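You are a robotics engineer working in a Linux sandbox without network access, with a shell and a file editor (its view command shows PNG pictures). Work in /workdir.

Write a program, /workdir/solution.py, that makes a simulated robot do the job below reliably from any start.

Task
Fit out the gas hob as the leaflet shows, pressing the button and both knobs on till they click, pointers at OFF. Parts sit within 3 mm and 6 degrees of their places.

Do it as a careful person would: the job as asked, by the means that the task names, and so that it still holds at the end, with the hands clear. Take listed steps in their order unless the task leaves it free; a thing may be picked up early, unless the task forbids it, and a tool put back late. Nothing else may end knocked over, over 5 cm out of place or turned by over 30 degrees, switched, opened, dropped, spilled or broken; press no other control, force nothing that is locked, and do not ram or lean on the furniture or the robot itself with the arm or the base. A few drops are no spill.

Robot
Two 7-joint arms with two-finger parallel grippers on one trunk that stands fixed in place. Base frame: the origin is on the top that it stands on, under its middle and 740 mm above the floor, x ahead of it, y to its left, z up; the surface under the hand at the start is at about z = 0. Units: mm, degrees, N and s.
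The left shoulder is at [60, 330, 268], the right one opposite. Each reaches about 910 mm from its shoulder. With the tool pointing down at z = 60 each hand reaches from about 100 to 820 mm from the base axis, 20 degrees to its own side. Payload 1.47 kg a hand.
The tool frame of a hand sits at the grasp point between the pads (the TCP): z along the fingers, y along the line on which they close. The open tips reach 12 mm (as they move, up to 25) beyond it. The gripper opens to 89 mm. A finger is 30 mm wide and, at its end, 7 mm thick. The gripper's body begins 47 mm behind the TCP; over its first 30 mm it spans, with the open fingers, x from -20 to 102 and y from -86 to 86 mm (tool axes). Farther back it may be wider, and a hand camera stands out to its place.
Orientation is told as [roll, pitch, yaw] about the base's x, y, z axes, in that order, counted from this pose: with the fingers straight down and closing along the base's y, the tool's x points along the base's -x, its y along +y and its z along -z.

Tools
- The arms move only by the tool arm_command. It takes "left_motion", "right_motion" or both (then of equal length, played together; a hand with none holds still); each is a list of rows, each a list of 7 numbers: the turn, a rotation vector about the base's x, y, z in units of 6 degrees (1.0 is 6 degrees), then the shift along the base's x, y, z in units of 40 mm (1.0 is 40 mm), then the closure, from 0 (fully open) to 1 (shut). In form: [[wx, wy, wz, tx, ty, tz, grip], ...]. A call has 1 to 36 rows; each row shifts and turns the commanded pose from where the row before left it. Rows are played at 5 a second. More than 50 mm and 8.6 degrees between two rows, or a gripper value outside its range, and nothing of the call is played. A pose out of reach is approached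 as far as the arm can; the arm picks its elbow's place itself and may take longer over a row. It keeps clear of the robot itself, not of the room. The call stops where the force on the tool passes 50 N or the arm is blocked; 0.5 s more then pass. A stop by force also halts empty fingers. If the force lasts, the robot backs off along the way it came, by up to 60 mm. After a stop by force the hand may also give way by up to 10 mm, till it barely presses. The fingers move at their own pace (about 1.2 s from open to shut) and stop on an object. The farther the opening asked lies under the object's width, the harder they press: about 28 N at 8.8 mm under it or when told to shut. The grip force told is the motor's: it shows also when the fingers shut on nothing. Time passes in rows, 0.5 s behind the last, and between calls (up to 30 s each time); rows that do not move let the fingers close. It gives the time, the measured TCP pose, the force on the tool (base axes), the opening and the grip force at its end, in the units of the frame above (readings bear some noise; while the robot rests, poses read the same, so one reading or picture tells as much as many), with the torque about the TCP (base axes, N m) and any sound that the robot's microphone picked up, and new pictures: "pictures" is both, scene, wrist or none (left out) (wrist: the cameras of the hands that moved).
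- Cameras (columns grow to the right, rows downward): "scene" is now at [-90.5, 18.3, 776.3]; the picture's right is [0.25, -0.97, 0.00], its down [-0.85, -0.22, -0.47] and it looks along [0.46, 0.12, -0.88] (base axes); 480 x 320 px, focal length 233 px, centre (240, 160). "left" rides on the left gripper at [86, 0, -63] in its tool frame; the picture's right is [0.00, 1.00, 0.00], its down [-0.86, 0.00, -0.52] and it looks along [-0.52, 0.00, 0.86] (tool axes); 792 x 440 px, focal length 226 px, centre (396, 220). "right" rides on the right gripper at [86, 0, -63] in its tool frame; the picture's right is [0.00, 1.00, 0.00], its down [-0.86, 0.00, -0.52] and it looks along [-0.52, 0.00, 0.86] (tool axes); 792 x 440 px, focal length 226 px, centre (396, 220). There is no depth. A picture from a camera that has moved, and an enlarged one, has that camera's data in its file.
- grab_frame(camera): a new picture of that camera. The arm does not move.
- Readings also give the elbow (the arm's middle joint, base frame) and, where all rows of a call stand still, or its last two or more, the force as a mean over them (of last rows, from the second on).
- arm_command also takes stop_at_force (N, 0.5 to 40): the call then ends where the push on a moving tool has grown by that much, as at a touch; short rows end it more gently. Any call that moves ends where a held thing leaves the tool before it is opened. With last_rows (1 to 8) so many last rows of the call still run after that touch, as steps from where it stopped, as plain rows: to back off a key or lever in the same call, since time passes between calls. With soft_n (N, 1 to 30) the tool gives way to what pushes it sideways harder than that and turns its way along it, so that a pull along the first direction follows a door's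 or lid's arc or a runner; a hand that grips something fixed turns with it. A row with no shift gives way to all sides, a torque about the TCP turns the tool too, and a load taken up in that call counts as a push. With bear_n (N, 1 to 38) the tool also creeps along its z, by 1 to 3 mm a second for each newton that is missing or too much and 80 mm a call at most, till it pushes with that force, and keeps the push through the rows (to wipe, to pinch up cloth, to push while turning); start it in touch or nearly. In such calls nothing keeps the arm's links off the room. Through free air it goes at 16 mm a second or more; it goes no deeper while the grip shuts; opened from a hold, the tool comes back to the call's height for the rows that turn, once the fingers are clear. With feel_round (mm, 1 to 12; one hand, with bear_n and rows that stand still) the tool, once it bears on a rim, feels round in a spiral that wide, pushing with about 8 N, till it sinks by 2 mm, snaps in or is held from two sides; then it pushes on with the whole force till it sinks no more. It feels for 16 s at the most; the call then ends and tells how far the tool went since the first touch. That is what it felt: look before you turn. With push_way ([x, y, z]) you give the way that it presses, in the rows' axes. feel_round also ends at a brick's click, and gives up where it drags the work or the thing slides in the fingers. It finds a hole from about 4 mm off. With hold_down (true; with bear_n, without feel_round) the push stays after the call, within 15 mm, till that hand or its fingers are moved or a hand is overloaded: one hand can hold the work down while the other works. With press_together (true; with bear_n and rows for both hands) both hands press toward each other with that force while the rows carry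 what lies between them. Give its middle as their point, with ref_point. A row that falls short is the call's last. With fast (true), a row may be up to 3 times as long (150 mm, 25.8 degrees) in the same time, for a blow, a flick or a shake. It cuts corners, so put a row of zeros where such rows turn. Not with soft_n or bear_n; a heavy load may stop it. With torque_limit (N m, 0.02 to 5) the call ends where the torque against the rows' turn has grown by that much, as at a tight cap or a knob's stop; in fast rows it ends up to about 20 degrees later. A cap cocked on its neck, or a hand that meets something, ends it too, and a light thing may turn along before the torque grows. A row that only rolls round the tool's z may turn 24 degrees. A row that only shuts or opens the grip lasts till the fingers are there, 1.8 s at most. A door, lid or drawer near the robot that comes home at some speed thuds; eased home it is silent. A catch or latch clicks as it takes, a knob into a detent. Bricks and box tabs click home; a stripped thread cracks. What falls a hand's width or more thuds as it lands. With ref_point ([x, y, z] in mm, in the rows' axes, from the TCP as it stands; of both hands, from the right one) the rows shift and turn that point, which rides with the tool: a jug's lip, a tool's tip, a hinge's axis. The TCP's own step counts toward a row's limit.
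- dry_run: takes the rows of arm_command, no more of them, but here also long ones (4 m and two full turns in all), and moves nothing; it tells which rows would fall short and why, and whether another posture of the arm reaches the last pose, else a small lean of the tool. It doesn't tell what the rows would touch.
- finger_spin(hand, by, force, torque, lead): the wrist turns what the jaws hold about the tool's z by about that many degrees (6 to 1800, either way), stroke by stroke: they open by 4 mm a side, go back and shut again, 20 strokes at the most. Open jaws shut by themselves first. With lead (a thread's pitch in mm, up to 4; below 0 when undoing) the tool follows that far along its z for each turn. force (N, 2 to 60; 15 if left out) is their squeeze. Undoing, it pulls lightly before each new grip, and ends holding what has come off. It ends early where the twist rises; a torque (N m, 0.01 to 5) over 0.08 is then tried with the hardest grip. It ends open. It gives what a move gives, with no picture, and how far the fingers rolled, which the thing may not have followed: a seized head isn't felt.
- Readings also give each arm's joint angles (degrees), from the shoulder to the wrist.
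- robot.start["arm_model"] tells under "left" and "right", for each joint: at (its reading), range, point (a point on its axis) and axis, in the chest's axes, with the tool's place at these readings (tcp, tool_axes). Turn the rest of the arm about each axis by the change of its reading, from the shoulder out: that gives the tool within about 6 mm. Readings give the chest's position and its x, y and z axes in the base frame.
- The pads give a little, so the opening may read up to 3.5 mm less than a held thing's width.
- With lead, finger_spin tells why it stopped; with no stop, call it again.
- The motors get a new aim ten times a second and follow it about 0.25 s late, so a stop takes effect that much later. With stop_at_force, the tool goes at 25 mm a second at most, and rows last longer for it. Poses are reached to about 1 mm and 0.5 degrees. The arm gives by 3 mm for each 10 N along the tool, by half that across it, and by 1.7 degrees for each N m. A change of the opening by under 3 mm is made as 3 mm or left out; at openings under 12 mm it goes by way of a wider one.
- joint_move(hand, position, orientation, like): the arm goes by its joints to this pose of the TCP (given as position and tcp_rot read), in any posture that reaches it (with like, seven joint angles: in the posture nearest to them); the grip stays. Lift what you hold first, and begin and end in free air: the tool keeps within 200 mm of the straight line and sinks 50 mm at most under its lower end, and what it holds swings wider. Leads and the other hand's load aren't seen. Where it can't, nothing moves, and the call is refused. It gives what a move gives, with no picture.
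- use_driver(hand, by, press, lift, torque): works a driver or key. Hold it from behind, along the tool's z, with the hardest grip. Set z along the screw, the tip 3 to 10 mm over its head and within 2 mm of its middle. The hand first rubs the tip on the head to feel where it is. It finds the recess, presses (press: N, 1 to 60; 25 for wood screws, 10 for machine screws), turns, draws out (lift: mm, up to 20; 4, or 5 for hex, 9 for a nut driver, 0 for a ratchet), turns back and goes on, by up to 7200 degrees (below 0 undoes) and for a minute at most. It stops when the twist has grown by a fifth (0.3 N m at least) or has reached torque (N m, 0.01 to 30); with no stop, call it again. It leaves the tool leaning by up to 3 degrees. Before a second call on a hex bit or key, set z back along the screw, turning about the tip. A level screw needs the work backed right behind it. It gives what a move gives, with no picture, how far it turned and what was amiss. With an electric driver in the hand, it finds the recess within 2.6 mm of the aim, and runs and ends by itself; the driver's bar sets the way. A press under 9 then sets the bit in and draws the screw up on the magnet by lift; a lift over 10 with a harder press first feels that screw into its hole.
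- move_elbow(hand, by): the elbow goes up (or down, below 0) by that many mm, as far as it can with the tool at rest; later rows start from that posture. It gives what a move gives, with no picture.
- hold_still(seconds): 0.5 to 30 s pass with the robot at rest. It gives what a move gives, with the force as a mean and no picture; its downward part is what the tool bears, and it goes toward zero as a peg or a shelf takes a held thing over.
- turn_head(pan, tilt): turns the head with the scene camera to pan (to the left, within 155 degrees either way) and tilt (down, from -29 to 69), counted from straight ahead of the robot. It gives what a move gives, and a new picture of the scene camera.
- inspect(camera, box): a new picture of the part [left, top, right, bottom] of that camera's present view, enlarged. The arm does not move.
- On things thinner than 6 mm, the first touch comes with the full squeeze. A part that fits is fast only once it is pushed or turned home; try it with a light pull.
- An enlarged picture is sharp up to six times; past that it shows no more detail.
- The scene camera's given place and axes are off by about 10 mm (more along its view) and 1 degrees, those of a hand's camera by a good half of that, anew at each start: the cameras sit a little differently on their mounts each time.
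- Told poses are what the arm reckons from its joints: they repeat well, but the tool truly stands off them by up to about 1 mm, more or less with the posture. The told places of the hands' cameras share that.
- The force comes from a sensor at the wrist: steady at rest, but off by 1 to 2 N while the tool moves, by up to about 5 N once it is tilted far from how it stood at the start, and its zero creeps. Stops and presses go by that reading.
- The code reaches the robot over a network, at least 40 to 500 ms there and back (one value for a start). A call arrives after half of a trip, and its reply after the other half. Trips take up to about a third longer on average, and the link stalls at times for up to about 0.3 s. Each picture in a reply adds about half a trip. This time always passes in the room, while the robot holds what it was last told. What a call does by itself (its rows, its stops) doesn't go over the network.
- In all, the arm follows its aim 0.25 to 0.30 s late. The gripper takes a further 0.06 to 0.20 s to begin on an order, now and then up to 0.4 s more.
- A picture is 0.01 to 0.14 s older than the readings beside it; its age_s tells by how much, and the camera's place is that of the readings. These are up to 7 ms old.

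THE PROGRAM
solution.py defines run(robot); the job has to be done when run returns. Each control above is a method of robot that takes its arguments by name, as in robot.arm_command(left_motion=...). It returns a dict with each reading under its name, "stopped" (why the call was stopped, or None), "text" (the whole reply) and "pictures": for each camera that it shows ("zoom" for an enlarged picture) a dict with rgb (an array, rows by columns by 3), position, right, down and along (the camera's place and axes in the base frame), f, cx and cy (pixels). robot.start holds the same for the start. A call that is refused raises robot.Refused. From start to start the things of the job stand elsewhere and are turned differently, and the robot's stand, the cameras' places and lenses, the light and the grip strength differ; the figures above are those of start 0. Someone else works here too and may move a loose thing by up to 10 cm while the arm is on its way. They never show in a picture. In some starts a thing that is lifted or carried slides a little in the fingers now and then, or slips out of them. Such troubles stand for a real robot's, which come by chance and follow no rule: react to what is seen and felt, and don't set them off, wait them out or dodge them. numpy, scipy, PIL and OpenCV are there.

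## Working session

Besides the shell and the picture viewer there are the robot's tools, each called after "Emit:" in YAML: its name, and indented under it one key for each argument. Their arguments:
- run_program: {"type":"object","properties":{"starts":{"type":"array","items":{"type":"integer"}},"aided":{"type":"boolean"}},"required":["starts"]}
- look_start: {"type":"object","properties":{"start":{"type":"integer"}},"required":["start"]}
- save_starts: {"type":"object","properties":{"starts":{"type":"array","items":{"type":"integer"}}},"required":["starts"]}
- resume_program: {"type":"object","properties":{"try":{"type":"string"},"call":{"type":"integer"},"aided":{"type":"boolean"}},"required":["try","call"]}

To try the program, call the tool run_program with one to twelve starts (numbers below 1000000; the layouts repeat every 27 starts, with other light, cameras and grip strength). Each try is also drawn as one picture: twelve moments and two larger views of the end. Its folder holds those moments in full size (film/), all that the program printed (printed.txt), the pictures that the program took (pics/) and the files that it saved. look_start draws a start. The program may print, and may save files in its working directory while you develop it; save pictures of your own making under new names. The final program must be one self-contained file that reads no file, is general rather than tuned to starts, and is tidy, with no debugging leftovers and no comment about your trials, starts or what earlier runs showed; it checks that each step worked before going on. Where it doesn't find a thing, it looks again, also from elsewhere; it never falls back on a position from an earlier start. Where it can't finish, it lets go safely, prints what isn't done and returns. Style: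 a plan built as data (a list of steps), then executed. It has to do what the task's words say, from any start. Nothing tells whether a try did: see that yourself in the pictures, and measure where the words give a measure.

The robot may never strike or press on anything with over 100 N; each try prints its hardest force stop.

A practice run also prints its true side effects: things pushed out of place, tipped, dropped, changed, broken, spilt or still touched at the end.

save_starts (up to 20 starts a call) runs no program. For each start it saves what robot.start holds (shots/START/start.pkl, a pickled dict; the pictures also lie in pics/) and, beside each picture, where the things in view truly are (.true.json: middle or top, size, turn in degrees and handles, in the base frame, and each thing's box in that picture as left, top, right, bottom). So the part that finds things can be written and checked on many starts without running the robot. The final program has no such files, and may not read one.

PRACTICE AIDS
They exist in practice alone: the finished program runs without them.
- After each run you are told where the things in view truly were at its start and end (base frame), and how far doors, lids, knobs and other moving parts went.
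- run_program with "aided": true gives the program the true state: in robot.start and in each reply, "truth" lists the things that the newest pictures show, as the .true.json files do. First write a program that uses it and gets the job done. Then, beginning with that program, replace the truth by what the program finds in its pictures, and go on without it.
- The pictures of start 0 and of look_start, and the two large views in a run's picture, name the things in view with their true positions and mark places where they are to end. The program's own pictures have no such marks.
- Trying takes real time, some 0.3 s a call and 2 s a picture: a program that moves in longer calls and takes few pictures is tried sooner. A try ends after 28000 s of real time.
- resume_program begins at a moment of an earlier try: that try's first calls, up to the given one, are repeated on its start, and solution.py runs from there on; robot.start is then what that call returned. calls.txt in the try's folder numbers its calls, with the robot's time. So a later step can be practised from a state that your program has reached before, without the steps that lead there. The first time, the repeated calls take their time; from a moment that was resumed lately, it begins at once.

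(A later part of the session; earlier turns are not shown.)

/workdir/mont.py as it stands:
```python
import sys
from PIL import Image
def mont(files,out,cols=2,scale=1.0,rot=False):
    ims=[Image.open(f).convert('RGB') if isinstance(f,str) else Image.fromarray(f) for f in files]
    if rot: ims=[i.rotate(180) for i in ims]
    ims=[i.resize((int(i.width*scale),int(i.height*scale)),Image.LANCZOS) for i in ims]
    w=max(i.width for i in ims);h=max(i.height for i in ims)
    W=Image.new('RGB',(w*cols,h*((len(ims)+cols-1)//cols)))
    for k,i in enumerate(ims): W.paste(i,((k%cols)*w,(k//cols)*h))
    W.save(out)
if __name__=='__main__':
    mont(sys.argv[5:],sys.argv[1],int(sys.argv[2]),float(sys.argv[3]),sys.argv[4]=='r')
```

View /workdir/v/b.png

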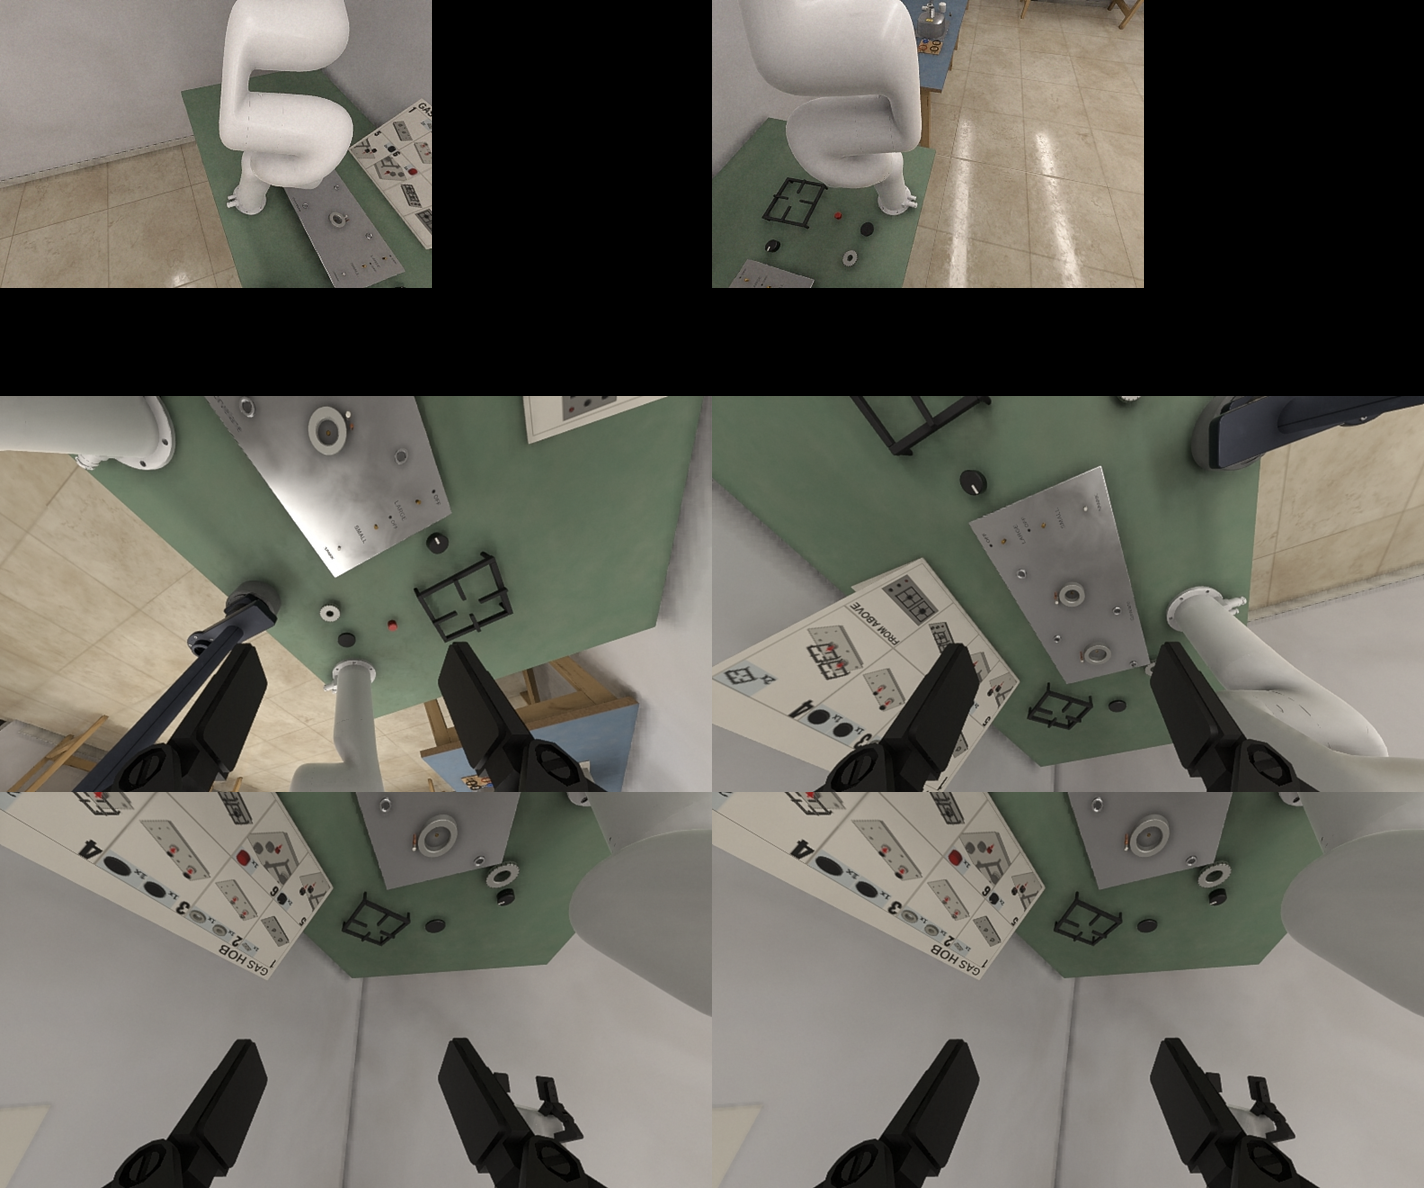

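```bash
cd /workdir; cat > kin.py <<'EOF'
import numpy as np, math
from scipy.spatial.transform import Rotation as Rot
DOWN=np.diag([-1.,1,-1])
UP=np.array([0,0,1.])
def rot_of(rpy): return Rot.from_euler('xyz',rpy,degrees=True).as_matrix()@DOWN
def rpy_of(R): return Rot.from_matrix(R@DOWN).as_euler('xyz',degrees=True)
def turn(axis,deg):
    a=np.radians(np.asarray(deg,float));R=np.zeros(a.shape+(3,3));i,j=(axis+1)%3,(axis+2)%3
    R[...,axis,axis]=1;R[...,i,i]=R[...,j,j]=np.cos(a);R[...,j,i]=np.sin(a);R[...,i,j]=-np.sin(a)
    return R
def unit(v): return v/np.maximum(np.linalg.norm(v,axis=-1,keepdims=True),1e-9)
def wrap(a): return (a+180)%360-180
class Arm:
    AXES=(2,1,2,1,2,1,2)
    def __init__(s,start,h):
        m=start['arm_model'][h]
        s.lo,s.hi=np.array(m['range']).T
        R,t=np.eye(3),np.array(start['chest position'],float);P=[];s.sign=np.ones(7)
        for i,(p,a,q) in enumerate(zip(np.array(m['point']),np.array(m['axis']),m['at'])):
            P.append(R@p+t);s.sign[i]=np.sign((R@a)[s.AXES[i]])
            B=Rot.from_rotvec(-q*unit(a),degrees=True).as_matrix()
            t=R@(p-B@p)+t;R=R@B
        flat=np.array([1,0,1.])
        s.S=P[0];s.upper=(P[3]-P[0])*flat;s.fore=(P[4]-P[3])*flat;s.hand=(R@m['tcp']+t-P[4])*flat
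        s.mount=np.round(R@np.array(m['tool_axes']).T)
    def frames(s,q):
        q=np.atleast_2d(q)*s.sign;R=np.eye(3);Rs=[]
        for i,ax in enumerate(s.AXES):
            R=R@turn(ax,q[:,i]);Rs.append(R)
        Rs[6]=Rs[6]@s.mount
        S=np.tile(s.S,(len(q),1));E=S+Rs[2]@s.upper;W=E+Rs[3]@s.fore
        return Rs,[S,S,S,E,W,W,W+Rs[5]@s.hand]
    def fk(s,q):
        Rs,O=s.frames(q);return O[6][0],Rs[6][0]
    def ik(s,p,R,psi=np.arange(-180,180,10.)):
        """all postures for pose, by direction psi of the wrist offset"""
        z=R[:,2];out=np.array(p,float)-s.S;out[2]=0
        e0=unit(np.cross(z,np.cross(out,UP)))
        e0=e0 if e0@out>=0 else -e0
        c,n=np.cos(np.radians(psi))[:,None],np.sin(np.radians(psi))[:,None]
        x6=-(c*e0+n*np.cross(z,e0));y6=np.cross(z,x6)
        R6=np.stack([x6,y6,np.tile(z,(len(x6),1))],-1)
        d=p-R6@s.hand-s.S;L=np.linalg.norm(d,axis=1);u=d/L[:,None]
        a,b=np.linalg.norm(s.upper),np.linalg.norm(s.fore)
        with np.errstate(invalid='ignore'):
            q4=np.degrees(np.arccos((L*L-a*a-b*b)/(2*a*b))+math.atan2(s.upper[0],s.upper[2])-math.atan2(s.fore[0],s.fore[2]))
            ul=unit(turn(1,-q4)@s.upper+s.fore)
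            k=(u*y6).sum(1);m=y6-k[:,None]*u;mn=np.linalg.norm(m,axis=1);m=m/mn[:,None]
            cs=ul[:,2]*k/(ul[:,0]*mn)
            sn=np.sqrt(1-cs*cs)
        sols=[]
        for sg in (1,-1):
            v=cs[:,None]*m+sg*sn[:,None]*np.cross(u,m)
            x4=ul[:,0:1]*u+ul[:,2:3]*v;z4=ul[:,2:3]*u-ul[:,0:1]*v
            R4=np.stack([x4,np.cross(z4,x4),z4],-1);R3=R4@turn(1,-q4)
            Wr=R4.transpose(0,2,1)@R6;T=R6.transpose(0,2,1)@R@s.mount.T
            q5=np.arctan2(-Wr[:,0,1],Wr[:,1,1]);q6=np.arctan2(-Wr[:,2,0],Wr[:,2,2]);q7=np.arctan2(T[:,1,0],T[:,0,0])
            for f in (1,-1):
                q1=np.arctan2(f*R3[:,1,2],f*R3[:,0,2]);q2=f*np.arccos(np.clip(R3[:,2,2],-1,1));q3=np.arctan2(f*R3[:,2,1],-f*R3[:,2,0])
                sols.append(np.degrees(np.stack([q1,q2,q3,np.radians(q4),q5,q6,q7],1))*s.sign)
        q=np.concatenate(sols);q=q[np.isfinite(q).all(1)]
        return q[((q>s.lo+2)&(q<s.hi-2)).all(1)]
EOF
cat > t.py <<'EOF'
from kin import *
import pickle,time
np.set_printoptions(precision=1,suppress=True,linewidth=150)
d=pickle.load(open('shots/0/start.pkl','rb'))
for h in ('left','right'):
    a=Arm(d,h);print(a.S,a.upper,a.fore,a.hand,a.sign,a.mount.tolist(),a.fk(d[h+'_joint angles'])[0],d[h+'_position'])
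    t=time.time();Q=a.ik(np.array([400,100,60.]),rot_of([0,0,100]));print(time.time()-t)
    print(len(Q),max(np.abs(a.fk(q)[0]-[400,100,60]).max() for q in Q),max(np.abs(a.fk(q)[1]-rot_of([0,0,100])).max() for q in Q))
print(Q)
EOF
python3 t.py
```

```text
[ 60.  329.8 268. ] [ 52.5   0.  293. ] [-77.5  -0.  342.6] [-76.   -0.  246.8] [-1.  1. -1.  1. -1.  1. -1.] [[-1.0, -0.0, 0.0], [0.0, -1.0, 0.0], [0.0, 0.0, 1.0]] [352.3 300.  335.8] [352.5, 299.7, 335.6]
0.0019559860229492188
40 6.821210263296962e-13 1.366594260271313e-15
[  60.  -330.2  268. ] [ 52.5   0.  293.1] [-77.5   0.  342.6] [-76.   -0.  246.8] [1. 1. 1. 1. 1. 1. 1.] [[-1.0, 0.0, -0.0], [-0.0, -1.0, -0.0], [-0.0, -0.0, 1.0]] [387.5 -56.3 326.9] [387.5, -55.9, 327.2]
0.0008015632629394531
31 2.8421709430404007e-13 5.828670879282072e-16
[[  59.8   60.6  -20.7   54.6 -160.5  -67.7  -58.3]
 [  68.    64.4  -42.3   56.5 -140.2  -71.5  -68.3]
 [  75.8   73.9  -68.3   59.4 -115.2  -80.5  -78.3]
 [  -2.2  113.8  114.6  104.1 -109.7  117.9  171.7]
 [ 105.5  113.8 -114.6  104.1  109.7  117.9   91.7]
 [  27.5   73.9   68.3   59.4  115.2  -80.5  -18.3]
 [  35.4   64.4   42.3   56.5  140.2  -71.5  -28.3]
 [  43.5   60.6   20.7   54.6  160.5  -67.7  -38.3]
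 [-120.2  -60.6  159.3   54.6 -160.5  -67.7  -58.3]
 [-112.   -64.4  137.7   56.5 -140.2  -71.5  -68.3]
 [-104.2  -73.9  111.7   59.4 -115.2  -80.5  -78.3]
 [ -74.5 -113.8   65.4  104.1  109.7  117.9   91.7]
 [-152.5  -73.9 -111.7   59.4  115.2  -80.5  -18.3]
 [-144.6  -64.4 -137.7   56.5  140.2  -71.5  -28.3]
 [-136.5  -60.6 -159.3   54.6  160.5  -67.7  -38.3]
 [  -7.6   67.7   79.3  104.1  -70.3   75.   171.7]
 [   1.9   45.7   58.6  106.4  -47.2   56.3  161.7]
 [  15.1   35.    40.9  108.1  -30.2   48.2  151.7]
 [  32.    29.3   21.5  109.1  -14.8   44.3  141.7]
 [  51.7   27.4   -0.   109.4    0.    43.1  131.7]
 [  71.3   29.3  -21.5  109.1   14.8   44.3  121.7]
 [  88.2   35.   -40.9  108.1   30.2   48.2  111.7]
 [ 101.5   45.7  -58.6  106.4   47.2   56.3  101.7]
 [ 111.    67.7  -79.3  104.1   70.3   75.    91.7]
 [ 172.4  -67.7 -100.7  104.1  -70.3   75.   171.7]
 [-164.9  -35.  -139.1  108.1  -30.2   48.2  151.7]
 [-148.   -29.3 -158.5  109.1  -14.8   44.3  141.7]
 [-108.7  -29.3  158.5  109.1   14.8   44.3  121.7]
 [ -91.8  -35.   139.1  108.1   30.2   48.2  111.7]
 [ -78.5  -45.7  121.4  106.4   47.2   56.3  101.7]
 [ -69.   -67.7  100.7  104.1   70.3   75.    91.7]]
```

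```bash
cd /workdir; cat > exp.py <<'EOF'
import pickle
class X:
    def __init__(s,robot):
        s.r=robot;s.last=robot.start;s.arm={h:Arm(robot.start,h) for h in('left','right')};s.g={'left':0.,'right':0.};s.log=[]
    def q(s,h): return np.array(s.last[h+'_joint angles'])
    def pose(s,h): return np.array(s.last[h+'_position']),rot_of(s.last[h+'_tcp_rot'])
    def show(s,h,tag):
        l=s.last;print(tag,h,l[h+'_position'],l[h+'_tcp_rot'],'F',l[h+'_wrist_force'],'T',l[h+'_wrist_torque'],'w',l[h+'_grip_width'],l[h+'_grasp_force'],l['stopped'],{k:v for k,v in l.items() if not k.startswith(('left_','right_','chest','head')) and k not in('text','pictures','stopped','truth','arm_model')})
    def jm(s,h,p,rpy):
        R=rot_of(rpy) if np.ndim(rpy)==1 else rpy
        Q=s.arm[h].ik(np.array(p,float),R)
        q=Q[np.argmin(np.abs(Q[:,2])+np.abs(Q[:,4])+3*np.maximum(np.abs(Q[:,6])-160,0))]
        s.last=s.r.joint_move(hand=h,position=list(map(float,p)),orientation=rpy_of(R).tolist(),like=q.tolist());s.show(h,'jm')
    def go(s,h,p,rpy=None,g=None,step=30,still=0,**kw):
        if g is not None: s.g[h]=g
        p0,R1=s.pose(h);R=R1 if rpy is None else rot_of(rpy) if np.ndim(rpy)==1 else rpy
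        d=np.array(p,float)-p0; w=Rot.from_matrix(R@R1.T).as_rotvec(degrees=True)
        n=int(max(1,math.ceil(np.linalg.norm(d)/step),math.ceil(np.linalg.norm(w)/8)))
        s.last=s.r.arm_command(**{h+'_motion':[list(w/n/6)+list(d/n/40)+[s.g[h]]]*n+[[0]*6+[s.g[h]]]*still},**kw);s.show(h,'go')
    def grip(s,h,g,n=1,**kw):
        s.g[h]=g;s.last=s.r.arm_command(**{h+'_motion':[[0]*6+[g]]*n},**kw);s.show(h,'grip %.2f'%g)
    def pic(s,h,tag,P=None,half=None,box=None):
        if P is not None:
            p,R=s.pose(h);d=R.T@(np.array(P)-p)-[86,0,-63];z=d@[-.517,0,.856]
            u,v=396+225.9*d[1]/z,220+225.9*(d@[-.856,0,-.517])/z;r=min(max(half*225.9/z,30),220)
            u=np.clip(u,r*1.8,792-r*1.8);v=np.clip(v,r,440-r)
            box=[int(u-r*1.8),int(v-r),int(u+r*1.8),int(v+r)]
        o=s.r.grab_frame(camera=h)['pictures'][h] if box is None else s.r.inspect(camera=h,box=box)['pictures']['zoom']
        o=dict(o,tag=tag,hand=h,last={k:v for k,v in s.last.items() if k not in('pictures','text','arm_model')});s.log.append(o)
        return o
    def save(s): pickle.dump(s.log,open('log.pkl','wb'))
EOF
cat kin.py exp.py > solution.py; cat >> solution.py <<'EOF'
def run(robot):
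    x=X(robot)
    x.jm('left',[200,650,350],(0,0,180))
    for h in ('right',):
      for p,yaw in [([400,50,130],0),([310,100,130],90),([220,50,130],180),([310,-30,130],-90),([380,200,150],0),([230,200,150],180),([310,260,150],90),([310,120,150],-90)]:
        x.jm(h,[p[0],p[1],p[2]+60],(0,0,yaw));x.go(h,p)
        x.pic(h,'hob')
        x.pic(h,'hob',box=[198,20,594,240])
        x.go(h,[p[0],p[1],p[2]+60])
    x.jm('right',[400,-200,300],(0,0,90))
    for h in ('left',):
      for p,yaw in [([400,330,140],0),([310,400,140],90),([310,250,140],-90),([400,120,150],0),([310,120,150],90),([310,60,150],-90),([400,200,150],170)]:
        x.jm(h,[p[0],p[1],p[2]+60],(0,0,yaw));x.go(h,p)
        x.pic(h,'hob')
        x.pic(h,'hob',box=[198,20,594,240])
        x.go(h,[p[0],p[1],p[2]+60])
    x.save()
EOF
```

```text
(no output)
```

Emit:
run_program:
  starts: [0]

```text
start 0: the program ran to its end; ended at 113 s after 77 calls; force stops 0; side effects: none; picture: runs/008_start0/film.png
truly, at the start (base frame, mm): gas hob middle [306.0, 206.0, 33.0], turned -89.0 degrees; large burner crown middle [173.0, 491.0, 10.0], turned -77.0 degrees; large burner cap middle [315.0, 646.0, 8.0], turned 74.0 degrees; pan support middle [492.0, 572.0, 24.0], turned 42.0 degrees; small burner crown middle [127.0, -104.0, 10.0], turned 141.0 degrees; small burner cap middle [113.0, -200.0, 8.0], turned -56.0 degrees; pan support middle [399.0, -222.0, 24.0], turned 4.0 degrees; hob knob middle [393.0, -72.0, 12.0], turned 6.0 degrees; spark button middle [234.0, -216.0, 9.0], turned 167.0 degrees; gas hob leaflet middle [661.0, 216.0, 133.0], turned -90.0 degrees
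truly, at the end (base frame, mm): gas hob middle [306.0, 206.0, 33.0], turned -89.0 degrees; large burner crown middle [173.0, 491.0, 10.0], turned -77.0 degrees; large burner cap middle [315.0, 646.0, 8.0], turned 74.0 degrees; pan support middle [492.0, 572.0, 24.0], turned 42.0 degrees; small burner crown middle [127.0, -104.0, 10.0], turned 141.0 degrees; small burner cap middle [113.0, -200.0, 8.0], turned -56.0 degrees; pan support middle [399.0, -222.0, 24.0], turned 4.0 degrees; hob knob middle [149.0, 568.0, 12.0], turned -68.0 degrees; hob knob middle [393.0, -72.0, 12.0], turned 6.0 degrees; spark button middle [234.0, -216.0, 9.0], turned 167.0 degrees; gas hob leaflet middle [661.0, 216.0, 133.0], turned -90.0 degrees
]}
jm left [309.8, 250.1, 200.0] [0.1, 0.2, -90.0] F [0.2, 0.1, -0.2] T [-0.02, 0.03, 0.0] w 88.7 0.0 None {'time_s': 81.3}
go left [309.5, 250.5, 140.1] [0.1, 0.2, -90.1] F [-0.1, 0.0, 0.0] T [0.0, -0.01, -0.01] w 88.7 0.1 None {'time_s': 82.6, "left joints allow a turn about the tool's z of": [340.0, -110.0]}
go left [310.8, 250.1, 200.1] [0.2, 0.1, -90.0] F [-0.4, -0.2, -0.4] T [0.03, -0.06, 0.0] w 88.7 0.0 None {'time_s': 84.4, "left joints allow a turn about the tool's z of": [350.0, -110.0]}
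jm left [400.1, 119.6, 209.9] [0.2, 0.2, 0.0] F [-0.2, 0.0, 0.1] T [-0.02, -0.04, 0.0] w 88.7 0.1 None {'time_s': 90.3}
go left [399.6, 120.2, 149.4] [0.2, 0.2, 0.1] F [-0.1, 0.2, -0.1] T [-0.03, -0.01, 0.0] w 88.7 0.2 None {'time_s': 91.4, "left joints allow a turn about the tool's z of": [30.0, -330.0]}
go left [400.0, 120.1, 211.0] [0.1, 0.0, 0.1] F [-0.3, -0.3, -0.2] T [0.03, -0.04, 0.0] w 88.7 0.1 None {'time_s': 93.3, "left joints allow a turn about the tool's z of": [30.0, -330.0]}
jm left [310.1, 120.2, 210.0] [-0.1, -0.1, 90.0] F [-0.3, -0.1, -0.3] T [0.02, -0.04, 0.0] w 88.7 0.1 None {'time_s': 96.1}
go left [310.1, 120.1, 149.8] [0.0, -0.1, 89.9] F [-0.1, -0.1, -0.1] T [0.01, -0.01, -0.01] w 88.7 0.1 None {'time_s': 97.4, "left joints allow a turn about the tool's z of": [170.0, -270.0]}
go left [309.7, 119.5, 210.5] [-0.1, 0.0, 89.9] F [0.0, -0.2, -0.1] T [0.03, 0.0, 0.0] w 88.7 0.0 None {'time_s': 99.3, "left joints allow a turn about the tool's z of": [190.0, -280.0]}
jm left [309.9, 59.9, 209.7] [0.0, -0.1, -89.9] F [-0.2, -0.1, 0.0] T [0.02, -0.03, 0.0] w 88.7 0.1 None {'time_s': 103.9}
go left [310.0, 60.3, 150.6] [0.0, 0.0, -90.0] F [0.0, 0.2, -0.1] T [-0.04, 0.01, 0.0] w 88.7 0.2 None {'time_s': 105.0, "left joints allow a turn about the tool's z of": [360.0, -40.0]}
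go left [310.1, 60.4, 210.1] [0.1, -0.1, -90.0] F [-0.1, -0.2, -0.1] T [0.03, -0.01, 0.0] w 88.7 0.1 None {'time_s': 106.7, "left joints allow a turn about the tool's z of": [360.0, -40.0]}
jm left [400.1, 199.8, 209.9] [0.2, 0.0, 169.9] F [0.0, -0.1, 0.0] T [0.02, 0.0, -0.01] w 88.7 0.0 None {'time_s': 110.0}
go left [399.3, 200.6, 149.9] [0.1, -0.1, 170.0] F [0.0, 0.2, 0.2] T [-0.03, 0.0, 0.01] w 88.7 0.1 None {'time_s': 111.1, "left joints allow a turn about the tool's z of": [190.0, -170.0]}
go left [400.6, 199.5, 211.2] [0.2, 0.1, 170.0] F [0.1, -0.3, 0.6] T [0.03, 0.01, 0.01] w 88.7 0.0 None {'time_s': 113.0, "left joints allow a turn about the tool's z of": [240.0, -220.0]}
```

```bash
cd /workdir; ls runs/008_start0; cat > t.py <<'EOF'
import pickle,numpy as np,cv2
from kin import *
from mont import mont
L=pickle.load(open('runs/008_start0/log.pkl','rb'))
def rect(pic,z,res=.6):
    xs=np.arange(-250,250,res);ys=np.arange(130,-130,-res)
    X,Y=np.meshgrid(xs,ys)
    d=np.stack([X,Y,0*X+z],-1)@turn(2,-89).T+[306,206,0]-pic['position']
    w=d@pic['along']
    u=pic['cx']+pic['f']*(d@pic['right'])/w;v=pic['cy']+pic['f']*(d@pic['down'])/w
    u[w<=0]=-1
    im=cv2.remap(pic['rgb'],u.astype('f4')-.5,v.astype('f4')-.5,cv2.INTER_LINEAR)
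    for x in range(-250,250,50): cv2.line(im,(int((x+250)/res),0),(int((x+250)/res),500),(255,255,0),1)
    for y in range(-100,130,50): cv2.line(im,(0,int((130-y)/res)),(900,int((130-y)/res)),(255,255,0),1)
    return im
mont([rect(L[i],40) for i in (8,10,14,20)],'v/a.png',2)
EOF
python3 t.py
```

```text
calls.txt
film
film.png
log.pkl
pics
printed.txt
solution.py
```

View /workdir/v/a.png

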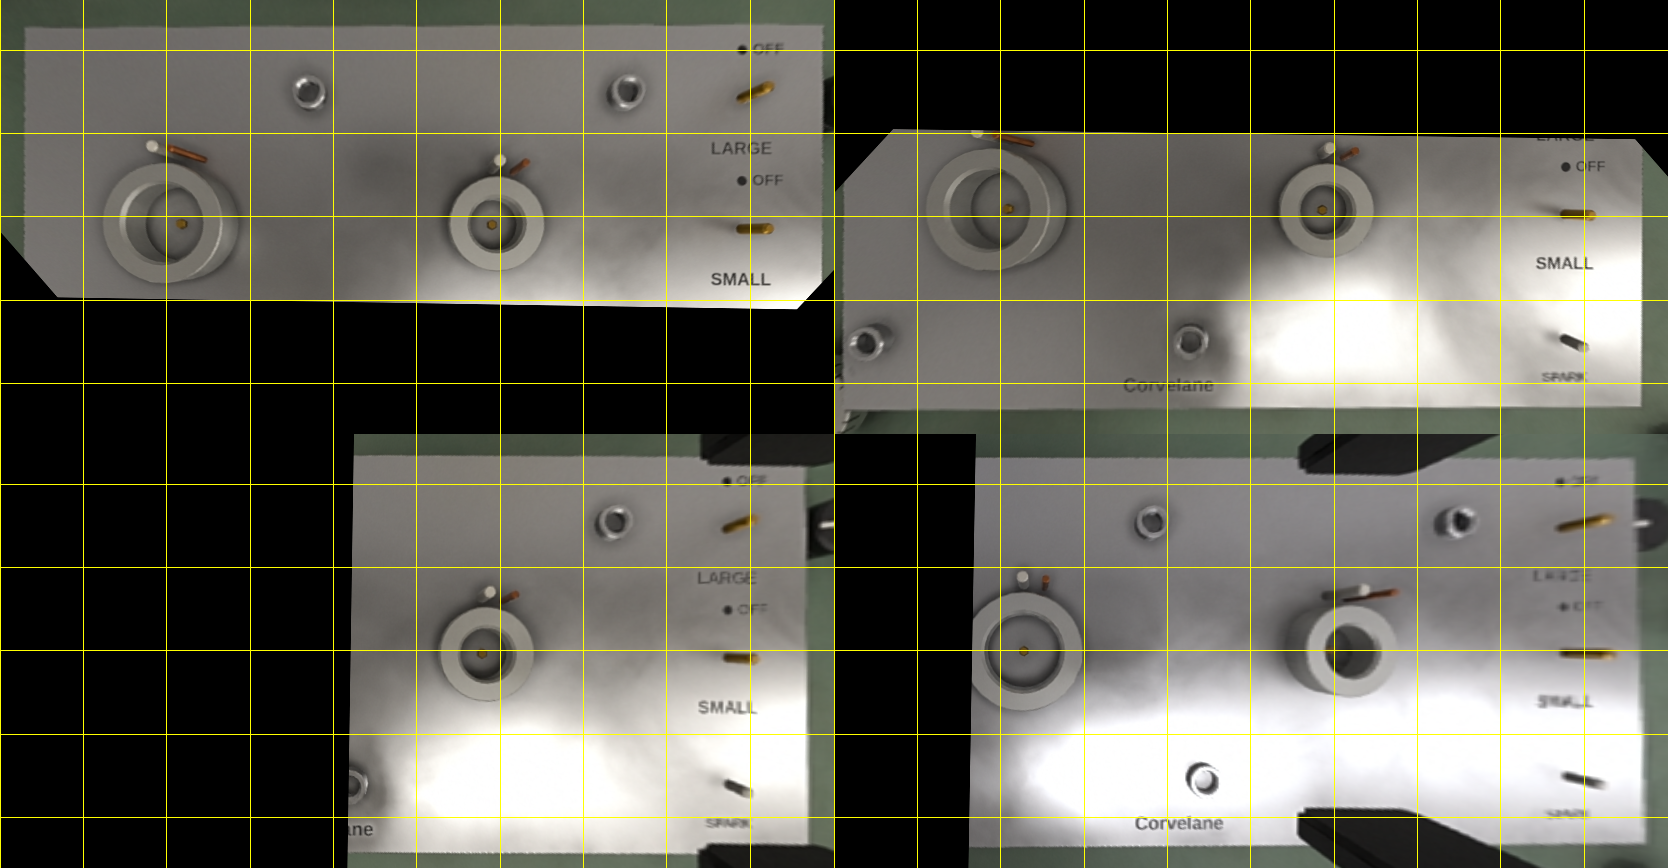

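```bash
cd /workdir; cat > vis.py <<'EOF'
import numpy as np,cv2
from scipy.optimize import least_squares
from scipy.ndimage import map_coordinates
from kin import *
class Cam:
    def __init__(s,pic,fix=np.zeros(6)):
        R=np.stack([pic['right'],pic['down'],pic['along']],1)
        s.R=R@Rot.from_rotvec(fix[3:],degrees=True).as_matrix();s.p=pic['position']+R@fix[:3]
        s.f=pic['f'];s.c=np.array([pic['cx'],pic['cy']])-.5
    def proj(s,P):
        d=(P-s.p)@s.R;return s.c+s.f*d[...,:2]/np.maximum(d[...,2:],1)
    def hit(s,uv,z):
        uv=np.asarray(uv,float);d=np.concatenate([(uv-s.c)/s.f,np.ones(uv.shape[:-1]+(1,))],-1)@s.R.T
        return s.p+d*((z-s.p[2])/d[...,2])[...,None]
def circle(c,r,n=48):
    a=np.arange(n)*2*np.pi/n;N=np.stack([np.cos(a),np.sin(a),0*a],1)
    return np.array(c)+r*N,N
def rect(hx,hy,z,step=4):
    P=[];N=[]
    for sg in(1,-1):
        for x in np.arange(-hx+6,hx-5,step):P.append([x,sg*hy,z]);N.append([0,sg,0])
        for y in np.arange(-hy+6,hy-5,step):P.append([sg*hx,y,z]);N.append([sg,0,0])
    return np.array(P,float),np.array(N,float)
def normals(cam,P,N):
    uv=cam.proj(P);t=cam.proj(P+np.cross(UP,N)*.1)-uv;n=unit(np.stack([t[:,1],-t[:,0]],1))
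    return uv,n*np.sign(((cam.proj(P+N*.1)-uv)*n).sum(1))[:,None]
def profile(ch,uv,n,rng,step=.5):
    t=np.arange(-rng,rng+step/2,step);g=(uv[:,None]+t[None,:,None]*n[:,None]).astype('f4')
    return t,cv2.remap(ch,g[...,0],g[...,1],cv2.INTER_LINEAR,borderValue=np.nan)
def peak(t,s):
    k=np.clip(np.argmax(s,1),1,len(t)-2);i=np.arange(len(s));a,b,c=s[i,k-1],s[i,k],s[i,k+1]
    return t[k]+np.clip(.5*(a-c)/np.minimum(a-2*b+c,-1e-9),-1,1)*(t[1]-t[0]),b
def green(rgb):
    f=cv2.GaussianBlur(rgb.astype('f4'),(0,0),.7)+8
    return np.log(f[...,1]/np.sqrt(f[...,0]*f[...,2]))
EOF
cat > t.py <<'EOF'
from vis import *
import pickle
from mont import mont
np.set_printoptions(precision=2,suppress=True,linewidth=150)
L=pickle.load(open('runs/008_start0/log.pkl','rb'))
Z=45
P0,N0=rect(230,115,Z)
x=np.r_[306,206,-89,np.zeros(12)]
def cam(pic,x): return Cam(pic,x[3:9] if pic['hand']=='left' else x[9:15])
def place(P,x): return P@turn(2,x[2]).T+[x[0],x[1],0]
G=[green(p['rgb']) for p in L]
for rng in (14,8,4,2,2):
    obs=[]
    for pic,g in zip(L,G):
        c=cam(pic,x);uv,n=normals(c,place(P0,x),N0@turn(2,x[2]).T)
        k=pic['f']/226
        t,pr=profile(g,uv,n,rng*k+1);d=np.gradient(pr,axis=1);ok=np.isfinite(pr).all(1)&((place(P0,x)-c.p)@c.R[:,2]>20)
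        o,s=peak(t,np.nan_to_num(d));ok&=s>.012
        obs.append((ok,(uv+o[:,None]*n)[ok],n[ok]))
    def res(x): return np.concatenate([((cam(pic,x).proj(place(P0[ok],x))-m)*n).sum(1) for pic,(ok,m,n) in zip(L,obs)]+[x[3:]*.05])
    r=least_squares(res,x,loss='cauchy',f_scale=rng/4);x=r.x
    print(rng,x,np.median(np.abs(r.fun)),len(r.fun))
pickle.dump(x,open('v/x.pkl','wb'))
def rectify(pic,z,box,res):
    X,Y=np.meshgrid(np.arange(box[0],box[1],res),np.arange(box[3],box[2],-res))
    uv=cam(pic,x).proj(place(np.stack([X,Y,0*X+z],-1),x)).astype('f4')
    im=cv2.remap(pic['rgb'],uv[...,0],uv[...,1],cv2.INTER_LINEAR)
    for a in range(box[0],box[1],20): cv2.line(im,(int((a-box[0])/res),0),(int((a-box[0])/res),2000),(255,255,0),1)
    for a in range(box[2],box[3],20): cv2.line(im,(0,int((box[3]-a)/res)),(2000,int((box[3]-a)/res)),(255,255,0),1)
    return im
mont([rectify(L[i],Z,(0,240,-120,120),.4) for i in (1,3,9,13)],'v/a.png',2)
EOF
python3 t.py
```

```text
14 [305.86 206.5  -89.21  -1.61   1.87  -1.56   0.03   0.35   0.6   -0.83   3.73   3.94   0.16   0.48   0.31] 0.27931747620123804 3270
8 [305.85 206.51 -89.21  -1.61   1.83  -1.56   0.     0.36   0.59  -0.81   3.66   3.92   0.14   0.48   0.31] 0.28508542997137587 3408
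4 [305.84 206.51 -89.21  -1.6    1.79  -1.57  -0.01   0.36   0.59  -0.77   3.58   3.87   0.12   0.47   0.32] 0.2778149307870256 3440
2 [305.84 206.51 -89.21  -1.63   1.78  -1.56  -0.01   0.36   0.6   -0.68   3.55   3.84   0.12   0.44   0.32] 0.2749492369837874 3481
2 [305.84 206.51 -89.21  -1.62   1.78  -1.57  -0.01   0.36   0.6   -0.69   3.54   3.84   0.11   0.44   0.32] 0.27920774493845013 3482
```

View /workdir/v/a.png

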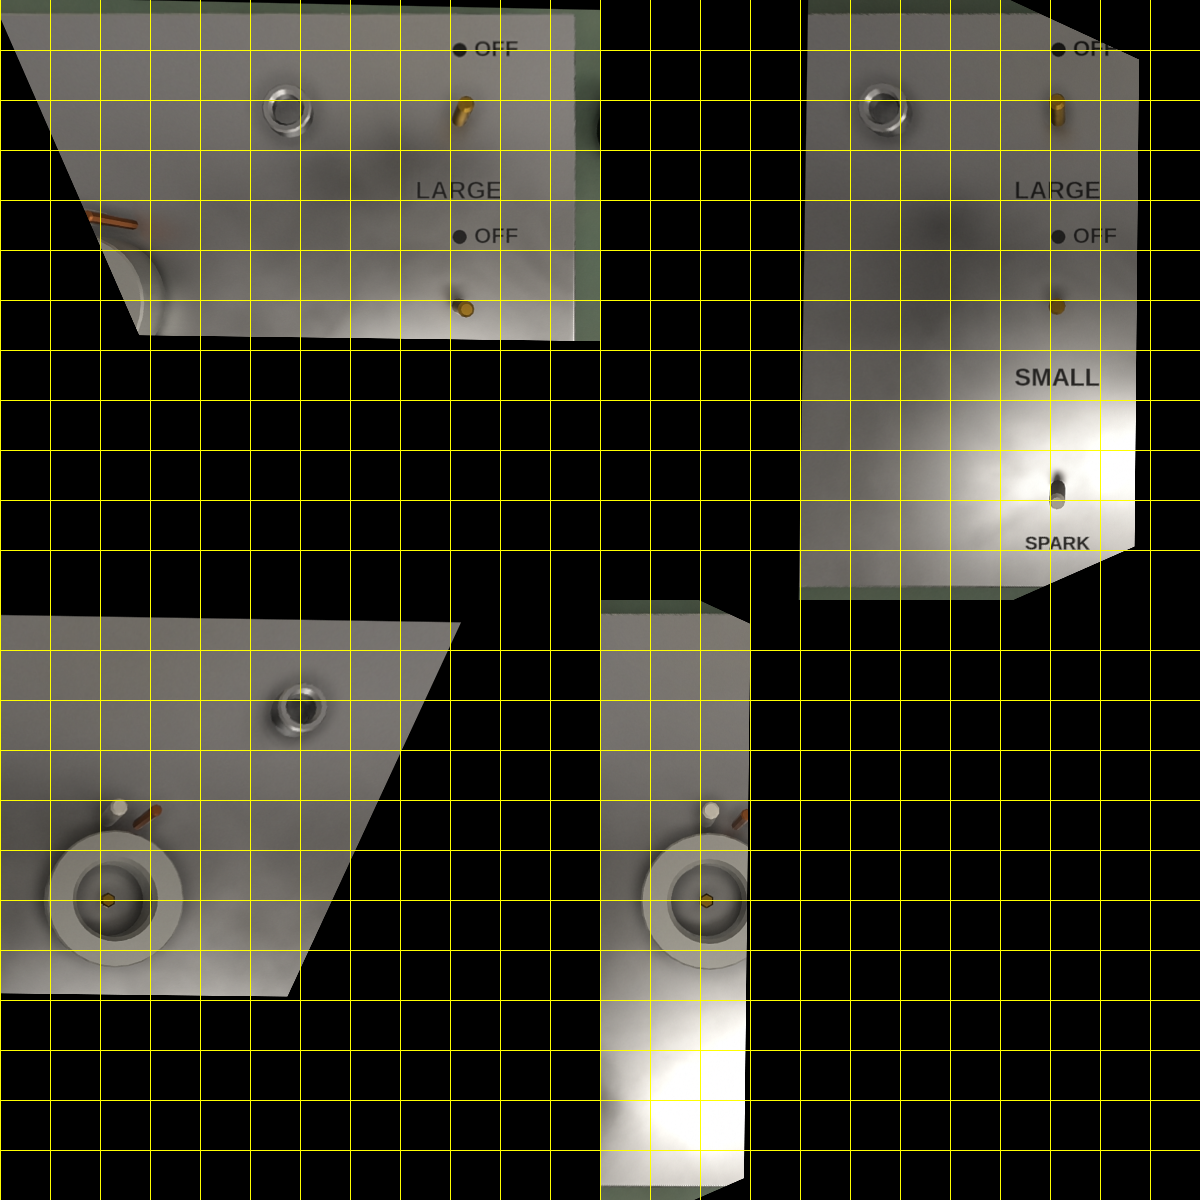

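```bash
cd /workdir; cat > t2.py <<'EOF'
from vis import *
import pickle
from scipy.optimize import minimize
np.set_printoptions(precision=2,suppress=True,linewidth=150)
L=pickle.load(open('runs/008_start0/log.pkl','rb'))
x=pickle.load(open('v/x.pkl','rb'))
def cam(pic,x): return Cam(pic,x[3:9] if pic['hand']=='left' else x[9:15])
def place(P,x): return P@turn(2,x[2]).T+[x[0],x[1],0]
Y=[np.log(cv2.GaussianBlur(p['rgb'].astype('f4'),(0,0),.8)+10) for p in L]
C=[cam(p,x) for p in L]
def score(v):
    P,N=circle(v[:3],v[3],32);tot=0
    for c,y in zip(C,Y):
        W=place(P,x)
        if ((W[0]-c.p)@c.R[:,2])<50 or np.linalg.norm(W[0]-c.p)>260:continue
        uv,n=normals(c,W,N@turn(2,x[2]).T)
        if (uv<3).any() or (uv>[788,436]).any():continue
        t,pr=profile(y,uv,n,.7,1.4)
        tot+=np.sqrt(np.abs(pr[:,1]-pr[:,0]).sum(-1)).mean()
    return tot
def scan(name,c,zs,rs):
    S=np.array([[score([c[0],c[1],z,r]) for r in rs] for z in zs])
    from scipy.ndimage import maximum_filter
    idx=np.argwhere(S==maximum_filter(S,3));idx=sorted(idx,key=lambda i:-S[tuple(i)])[:4]
    for i,j in idx:
        v0=np.array([c[0],c[1],zs[i],rs[j]])
        r=minimize(lambda v:-score(v),v0,method='Nelder-Mead',options=dict(initial_simplex=v0+np.r_[np.zeros((1,4)),np.eye(4)*.4],xatol=.03,fatol=.002))
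        print(name,r.x,round(-r.fun,2))
scan('dot1',(183.5,100),np.arange(43,47.1,.5),np.arange(2,4,.3))
scan('dot2',(183.5,25.3),np.arange(43,47.1,.5),np.arange(2,4,.3))
scan('small',(43,0),np.arange(55,68,.5),np.arange(12,27,.4))
scan('large',(-133,0),np.arange(55,68,.5),np.arange(17,35,.4))
for c in [(117,74),(-31,-74),(-59,74),(-207,-74)]: scan('sock',c,np.arange(47,55,.5),np.arange(4,11,.3))
for c in [(183,73),(183,-2),(183,-72),(43,33)]: scan('spin',c,np.arange(54,70,.5),np.arange(1.5,3.6,.3))
EOF
time python3 t2.py
```

```text
dot1 [183.12  99.42  46.32   2.54] 16.8
dot2 [183.1   25.26  46.71   2.58] 16.12
dot2 [183.17  25.37  45.59   2.51] 15.94
small [42.28 -0.84 59.06 14.55] 12.32
small [42.23  0.29 59.35 24.7 ] 8.12
small [42.13  0.31 59.63 24.67] 8.11
small [42.18  0.36 67.3  21.77] 3.92
large [-132.82   -0.07   60.69   20.48] 4.9
large [-133.29    0.81   61.85   19.09] 4.43
large [-132.75   -0.34   64.44   20.04] 4.11
large [-132.83    0.7    57.16   18.52] 3.65
sock [115.97  73.77  50.33   5.91] 14.08
sock [115.99  73.81  50.27   5.93] 14.08
sock [116.22  73.66  50.27   8.83] 9.76
sock [115.05  74.98  49.89   7.15] 11.13
sock [-31.22 -73.36  51.38   5.76] 5.88
sock [-31.87 -72.57  49.69   7.38] 5.63
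sock [-31.3  -73.49  46.47   8.9 ] 4.74
sock [-31.47 -73.66  51.18   9.16] 4.5
sock [-58.81  73.56  51.58   4.92] 8.03
sock [-60.71  73.73  50.56   5.81] 10.14
sock [-58.74  74.12  50.37   7.4 ] 7.22
sock [-59.76  73.35  47.19   7.  ] 7.48
sock [-207.92  -73.08   52.36    5.71] 1.88
sock [-207.14  -73.55   50.45    7.34] 1.57
sock [-207.29  -73.75   54.77    7.6 ] 1.27
sock [-208.23  -72.67   48.18    8.76] 1.38
spin [183.09  73.01  58.64   2.23] 9.28
spin [183.    72.14  58.68   2.9 ] 9.62
spin [183.04  -1.98  59.19   2.85] 12.66
spin [182.9  -73.88  46.85   2.73] 11.73
spin [182.87 -72.8   54.29   0.88] 7.59
spin [182.96 -74.27  55.62   2.97] 8.64
spin [180.21 -73.72  46.72  -0.01] 12.53
spin [42.13 31.91 65.53  2.96] 15.77
spin [42.13 31.89 65.46  2.98] 15.77
spin [42.2  31.85 65.59  2.94] 15.75
real	0m22.540s
user	0m22.071s
sys	0m0.262s
```

```bash
cd /workdir; cat >> exp.py <<'EOF'
import sys
def quiet(): sys.stdout=open('out.txt','w',buffering=1)
def tips(w): return 12+math.sqrt(55**2-(w/2-9)**2)-42.04
EOF
cat kin.py exp.py > solution.py; cat >> solution.py <<'EOF'
def run(robot):
    quiet()
    x=X(robot);h='right'
    x.jm('left',[380,350,330],(0,0,-90))
    x.jm('left',[380,130,230],(0,-70,-90))
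    x.jm(h,[380,-60,200],(0,0,180))
    V=[380,-60,200]
    for g in (0,.3,.6,1):
        x.grip(h,g)
        if g in(0,.6,1): x.pic('left','grip',P=[380,-60,240],half=80)
    x.jm(h,V,(0,0,90));x.pic('left','grip',P=[380,-60,260],half=110)
    x.grip(h,0);x.pic('left','grip',P=[380,-60,260],half=110)
    x.grip(h,1)
    x.jm(h,[300,-120,100],(0,0,180));x.go(h,[300,-120,35]);x.go(h,[300,-120,15],step=1,stop_at_force=3);x.grip(h,1,3)
    x.go(h,[300,-120,120]);x.go(h,[270,30,120]);x.go(h,[270,30,78]);x.go(h,[270,30,58],step=1,stop_at_force=3);x.grip(h,1,3)
    x.go(h,[270,30,120])
    for P,w,z,yaw in [((127,-104),46,10,180),((113,-200),46,10,180),((393,-72),36,8,-90),((234,-216),22,6,180)]:
        x.grip(h,1-(w+16)/88.7)
        x.jm(h,[*P,120],(0,0,yaw));x.go(h,[*P,z+tips(w)],still=3)
        x.grip(h,1);x.go(h,[*P,120],still=4)
        x.pic(h,'held',box=[252,200,540,360])
        x.jm(h,V,(0,0,90));x.pic('left','side',P=[380,-60,180],half=25)
        x.jm(h,[*P,120],(0,0,yaw));x.go(h,[*P,z+tips(w)+.5],still=3)
        x.grip(h,1-(w+16)/88.7);x.go(h,[*P,120])
    c=np.array([399,-222,0])+turn(2,4)@[-40,0,0]
    x.grip(h,.6)
    x.jm(h,[*c[:2],150],(0,0,184));x.go(h,[*c[:2],36+25],still=4)
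    x.grip(h,1);x.pic(h,'held');x.go(h,[*c[:2],120],still=4);x.pic(h,'held')
    x.go(h,[*c[:2],200],still=4);x.pic('left','side',P=[399,-222,160],half=70)
    x.go(h,[*c[:2],36+26],still=4);x.grip(h,.6);x.go(h,[*c[:2],150],still=4)
    x.save()
EOF
```

```text
(no output)
```

Emit:
run_program:
  starts: [0]

```text
start 0: the program ran to its end; ended at 146 s after 85 calls; force stops 0; side effects: none; picture: runs/009_start0/film.png
truly, at the start (base frame, mm): gas hob middle [306.0, 206.0, 33.0], turned -89.0 degrees; large burner crown middle [173.0, 491.0, 10.0], turned -77.0 degrees; large burner cap middle [315.0, 646.0, 8.0], turned 74.0 degrees; pan support middle [492.0, 572.0, 24.0], turned 42.0 degrees; small burner crown middle [127.0, -104.0, 10.0], turned 141.0 degrees; small burner cap middle [113.0, -200.0, 8.0], turned -56.0 degrees; pan support middle [399.0, -222.0, 24.0], turned 4.0 degrees; hob knob middle [393.0, -72.0, 12.0], turned 6.0 degrees; spark button middle [234.0, -216.0, 9.0], turned 167.0 degrees; gas hob leaflet middle [661.0, 216.0, 133.0], turned -90.0 degrees
truly, at the end (base frame, mm): gas hob middle [306.0, 206.0, 33.0], turned -89.0 degrees; large burner crown middle [173.0, 491.0, 10.0], turned -77.0 degrees; large burner cap middle [315.0, 646.0, 8.0], turned 74.0 degrees; pan support middle [492.0, 572.0, 24.0], turned 42.0 degrees; small burner crown middle [129.0, -103.0, 10.0], turned 139.0 degrees; small burner cap middle [113.0, -200.0, 8.0], turned -56.0 degrees; pan support middle [399.0, -222.0, 24.0], turned 4.0 degrees; hob knob middle [149.0, 568.0, 12.0], turned -68.0 degrees; hob knob middle [393.0, -72.0, 12.0], turned 6.0 degrees; spark button middle [234.0, -216.0, 9.0], turned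 167.0 degrees; gas hob leaflet middle [661.0, 216.0, 133.0], turned -90.0 degrees
```

```bash
cd /workdir; sed -e "s/, \"[a-z]* joints allow[^}]*//" -e "s/'time_s': //" runs/009_start0/out.txt | grep -v '^jm' | cut -c1-150 | awk 'NR<=20 || NR>=47'; python3 -c "
import pickle
from mont import mont
L=pickle.load(open('runs/009_start0/log.pkl','rb'))
mont([p['rgb'] for p in L if p['tag'] in('grip','side')],'v/a.png',3,.66,True)
mont([p['rgb'] for p in L if p['tag'] in('held',)],'v/b.png',3,.66,True)
"
```

```text
grip 0.00 right [380.2, -60.2, 200.0] [0.1, -0.1, -179.8] F [-0.2, 0.4, 0.2] T [-0.06, -0.03, -0.01] w 88.7 0.0 None {13.5}
grip 0.30 right [380.2, -60.2, 200.0] [0.1, -0.1, -179.8] F [-0.3, 0.4, 0.3] T [-0.05, -0.04, 0.0] w 62.1 0.0 None {15.3}
grip 0.60 right [380.2, -60.2, 200.0] [0.1, -0.1, -179.8] F [-0.3, 0.4, 0.4] T [-0.04, -0.04, -0.01] w 36.0 0.0 None {16.8}
grip 1.00 right [380.2, -60.2, 200.0] [0.1, -0.1, -179.8] F [-0.3, 0.3, 0.3] T [-0.04, -0.04, 0.0] w 0.0 22.6 None {18.6}
grip 0.00 right [380.2, -60.5, 199.7] [0.0, -0.2, 89.9] F [-0.3, 0.5, 0.2] T [-0.07, -0.06, -0.01] w 88.7 0.1 None {23.9}
grip 1.00 right [380.2, -60.5, 199.6] [0.0, -0.2, 89.9] F [-0.4, 0.3, 0.2] T [-0.05, -0.08, -0.01] w 0.0 22.8 None {26.3}
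go right [300.5, -120.8, 34.5] [0.3, -0.1, -180.0] F [-0.6, 0.0, 0.0] T [0.01, -0.09, 0.0] w 0.0 22.8 None {30.3}
go right [300.7, -120.6, 24.3] [0.2, 0.0, -180.0] F [-0.5, -0.2, 0.8] T [0.05, -0.07, 0.0] w 0.0 22.5 stopped in row 13 (right hand): the force on the
grip 1.00 right [300.7, -120.6, 24.3] [0.2, 0.0, -180.0] F [-0.4, -0.3, 0.5] T [0.05, -0.08, 0.0] w 0.0 22.5 None {34.9}
go right [299.6, -121.0, 120.6] [0.2, 0.1, -180.0] F [0.0, 0.0, 0.2] T [0.0, -0.02, 0.0] w 0.0 22.8 None {36.4}
go right [270.4, 31.4, 119.7] [0.4, 0.0, -180.0] F [-0.3, -0.2, 0.0] T [0.03, -0.06, 0.0] w 0.0 22.2 None {38.3}
go right [269.9, 29.8, 77.4] [0.3, 0.0, 180.0] F [-0.5, 0.0, 0.2] T [0.0, -0.08, 0.0] w 0.0 23.0 None {39.4}
go right [270.2, 29.7, 66.5] [0.2, 0.0, -180.0] F [-0.5, -0.4, 1.0] T [0.05, -0.07, 0.0] w 0.0 22.0 stopped in row 14 (right hand): the force on the t
grip 1.00 right [270.2, 29.8, 66.5] [0.2, 0.0, -180.0] F [-0.5, -0.3, 0.7] T [0.05, -0.07, 0.0] w 0.0 22.9 None {44.2}
go right [269.7, 29.6, 120.5] [0.2, 0.1, 180.0] F [-0.3, -0.1, 0.2] T [0.01, -0.04, 0.0] w 0.0 22.3 None {45.3}
grip 0.30 right [269.3, 30.1, 120.4] [0.2, 0.0, -180.0] F [-0.5, -0.1, 0.3] T [0.01, -0.08, -0.01] w 62.3 0.2 None {47.2}
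go right [126.7, -104.0, 32.8] [0.1, 0.1, -179.9] F [-0.5, 0.2, 0.1] T [-0.03, -0.07, -0.01] w 62.3 0.1 None {51.0}
grip 1.00 right [126.7, -104.0, 32.9] [0.1, 0.1, -180.0] F [-0.4, 0.1, 0.6] T [-0.01, -0.08, 0.0] w 45.2 27.4 None {53.1}
go right [127.1, -104.3, 120.2] [0.1, 0.1, -180.0] F [-0.2, 0.1, -0.4] T [-0.02, -0.02, 0.0] w 45.2 27.6 None {55.2}
go right [127.7, -103.8, 33.6] [0.1, 0.1, 179.8] F [-0.4, 0.0, 0.0] T [0.0, -0.06, 0.0] w 45.2 27.4 None {61.7}
go right [359.0, -224.9, 120.2] [-0.1, -0.1, -176.1] F [-0.6, 0.2, -5.8] T [-0.04, 0.13, -0.01] w 8.1 28.3 None {137.5}
go right [358.9, -225.1, 200.0] [-0.1, -0.1, -176.1] F [-0.6, -0.2, -5.7] T [0.01, 0.12, -0.01] w 8.1 28.1 None {139.9}
go right [359.4, -224.5, 61.9] [-0.1, -0.1, -176.1] F [-0.4, 0.2, -5.7] T [-0.03, 0.16, 0.0] w 8.1 28.3 None {142.7}
grip 0.60 right [359.5, -224.4, 62.0] [-0.1, -0.1, -176.1] F [-0.7, -0.1, 0.2] T [0.03, -0.11, -0.01] w 35.7 0.1 None {144.0}
go right [359.0, -224.8, 149.7] [-0.1, -0.1, -176.1] F [-0.4, 0.0, 0.4] T [0.01, -0.06, -0.01] w 35.7 0.1 None {146.2}
```

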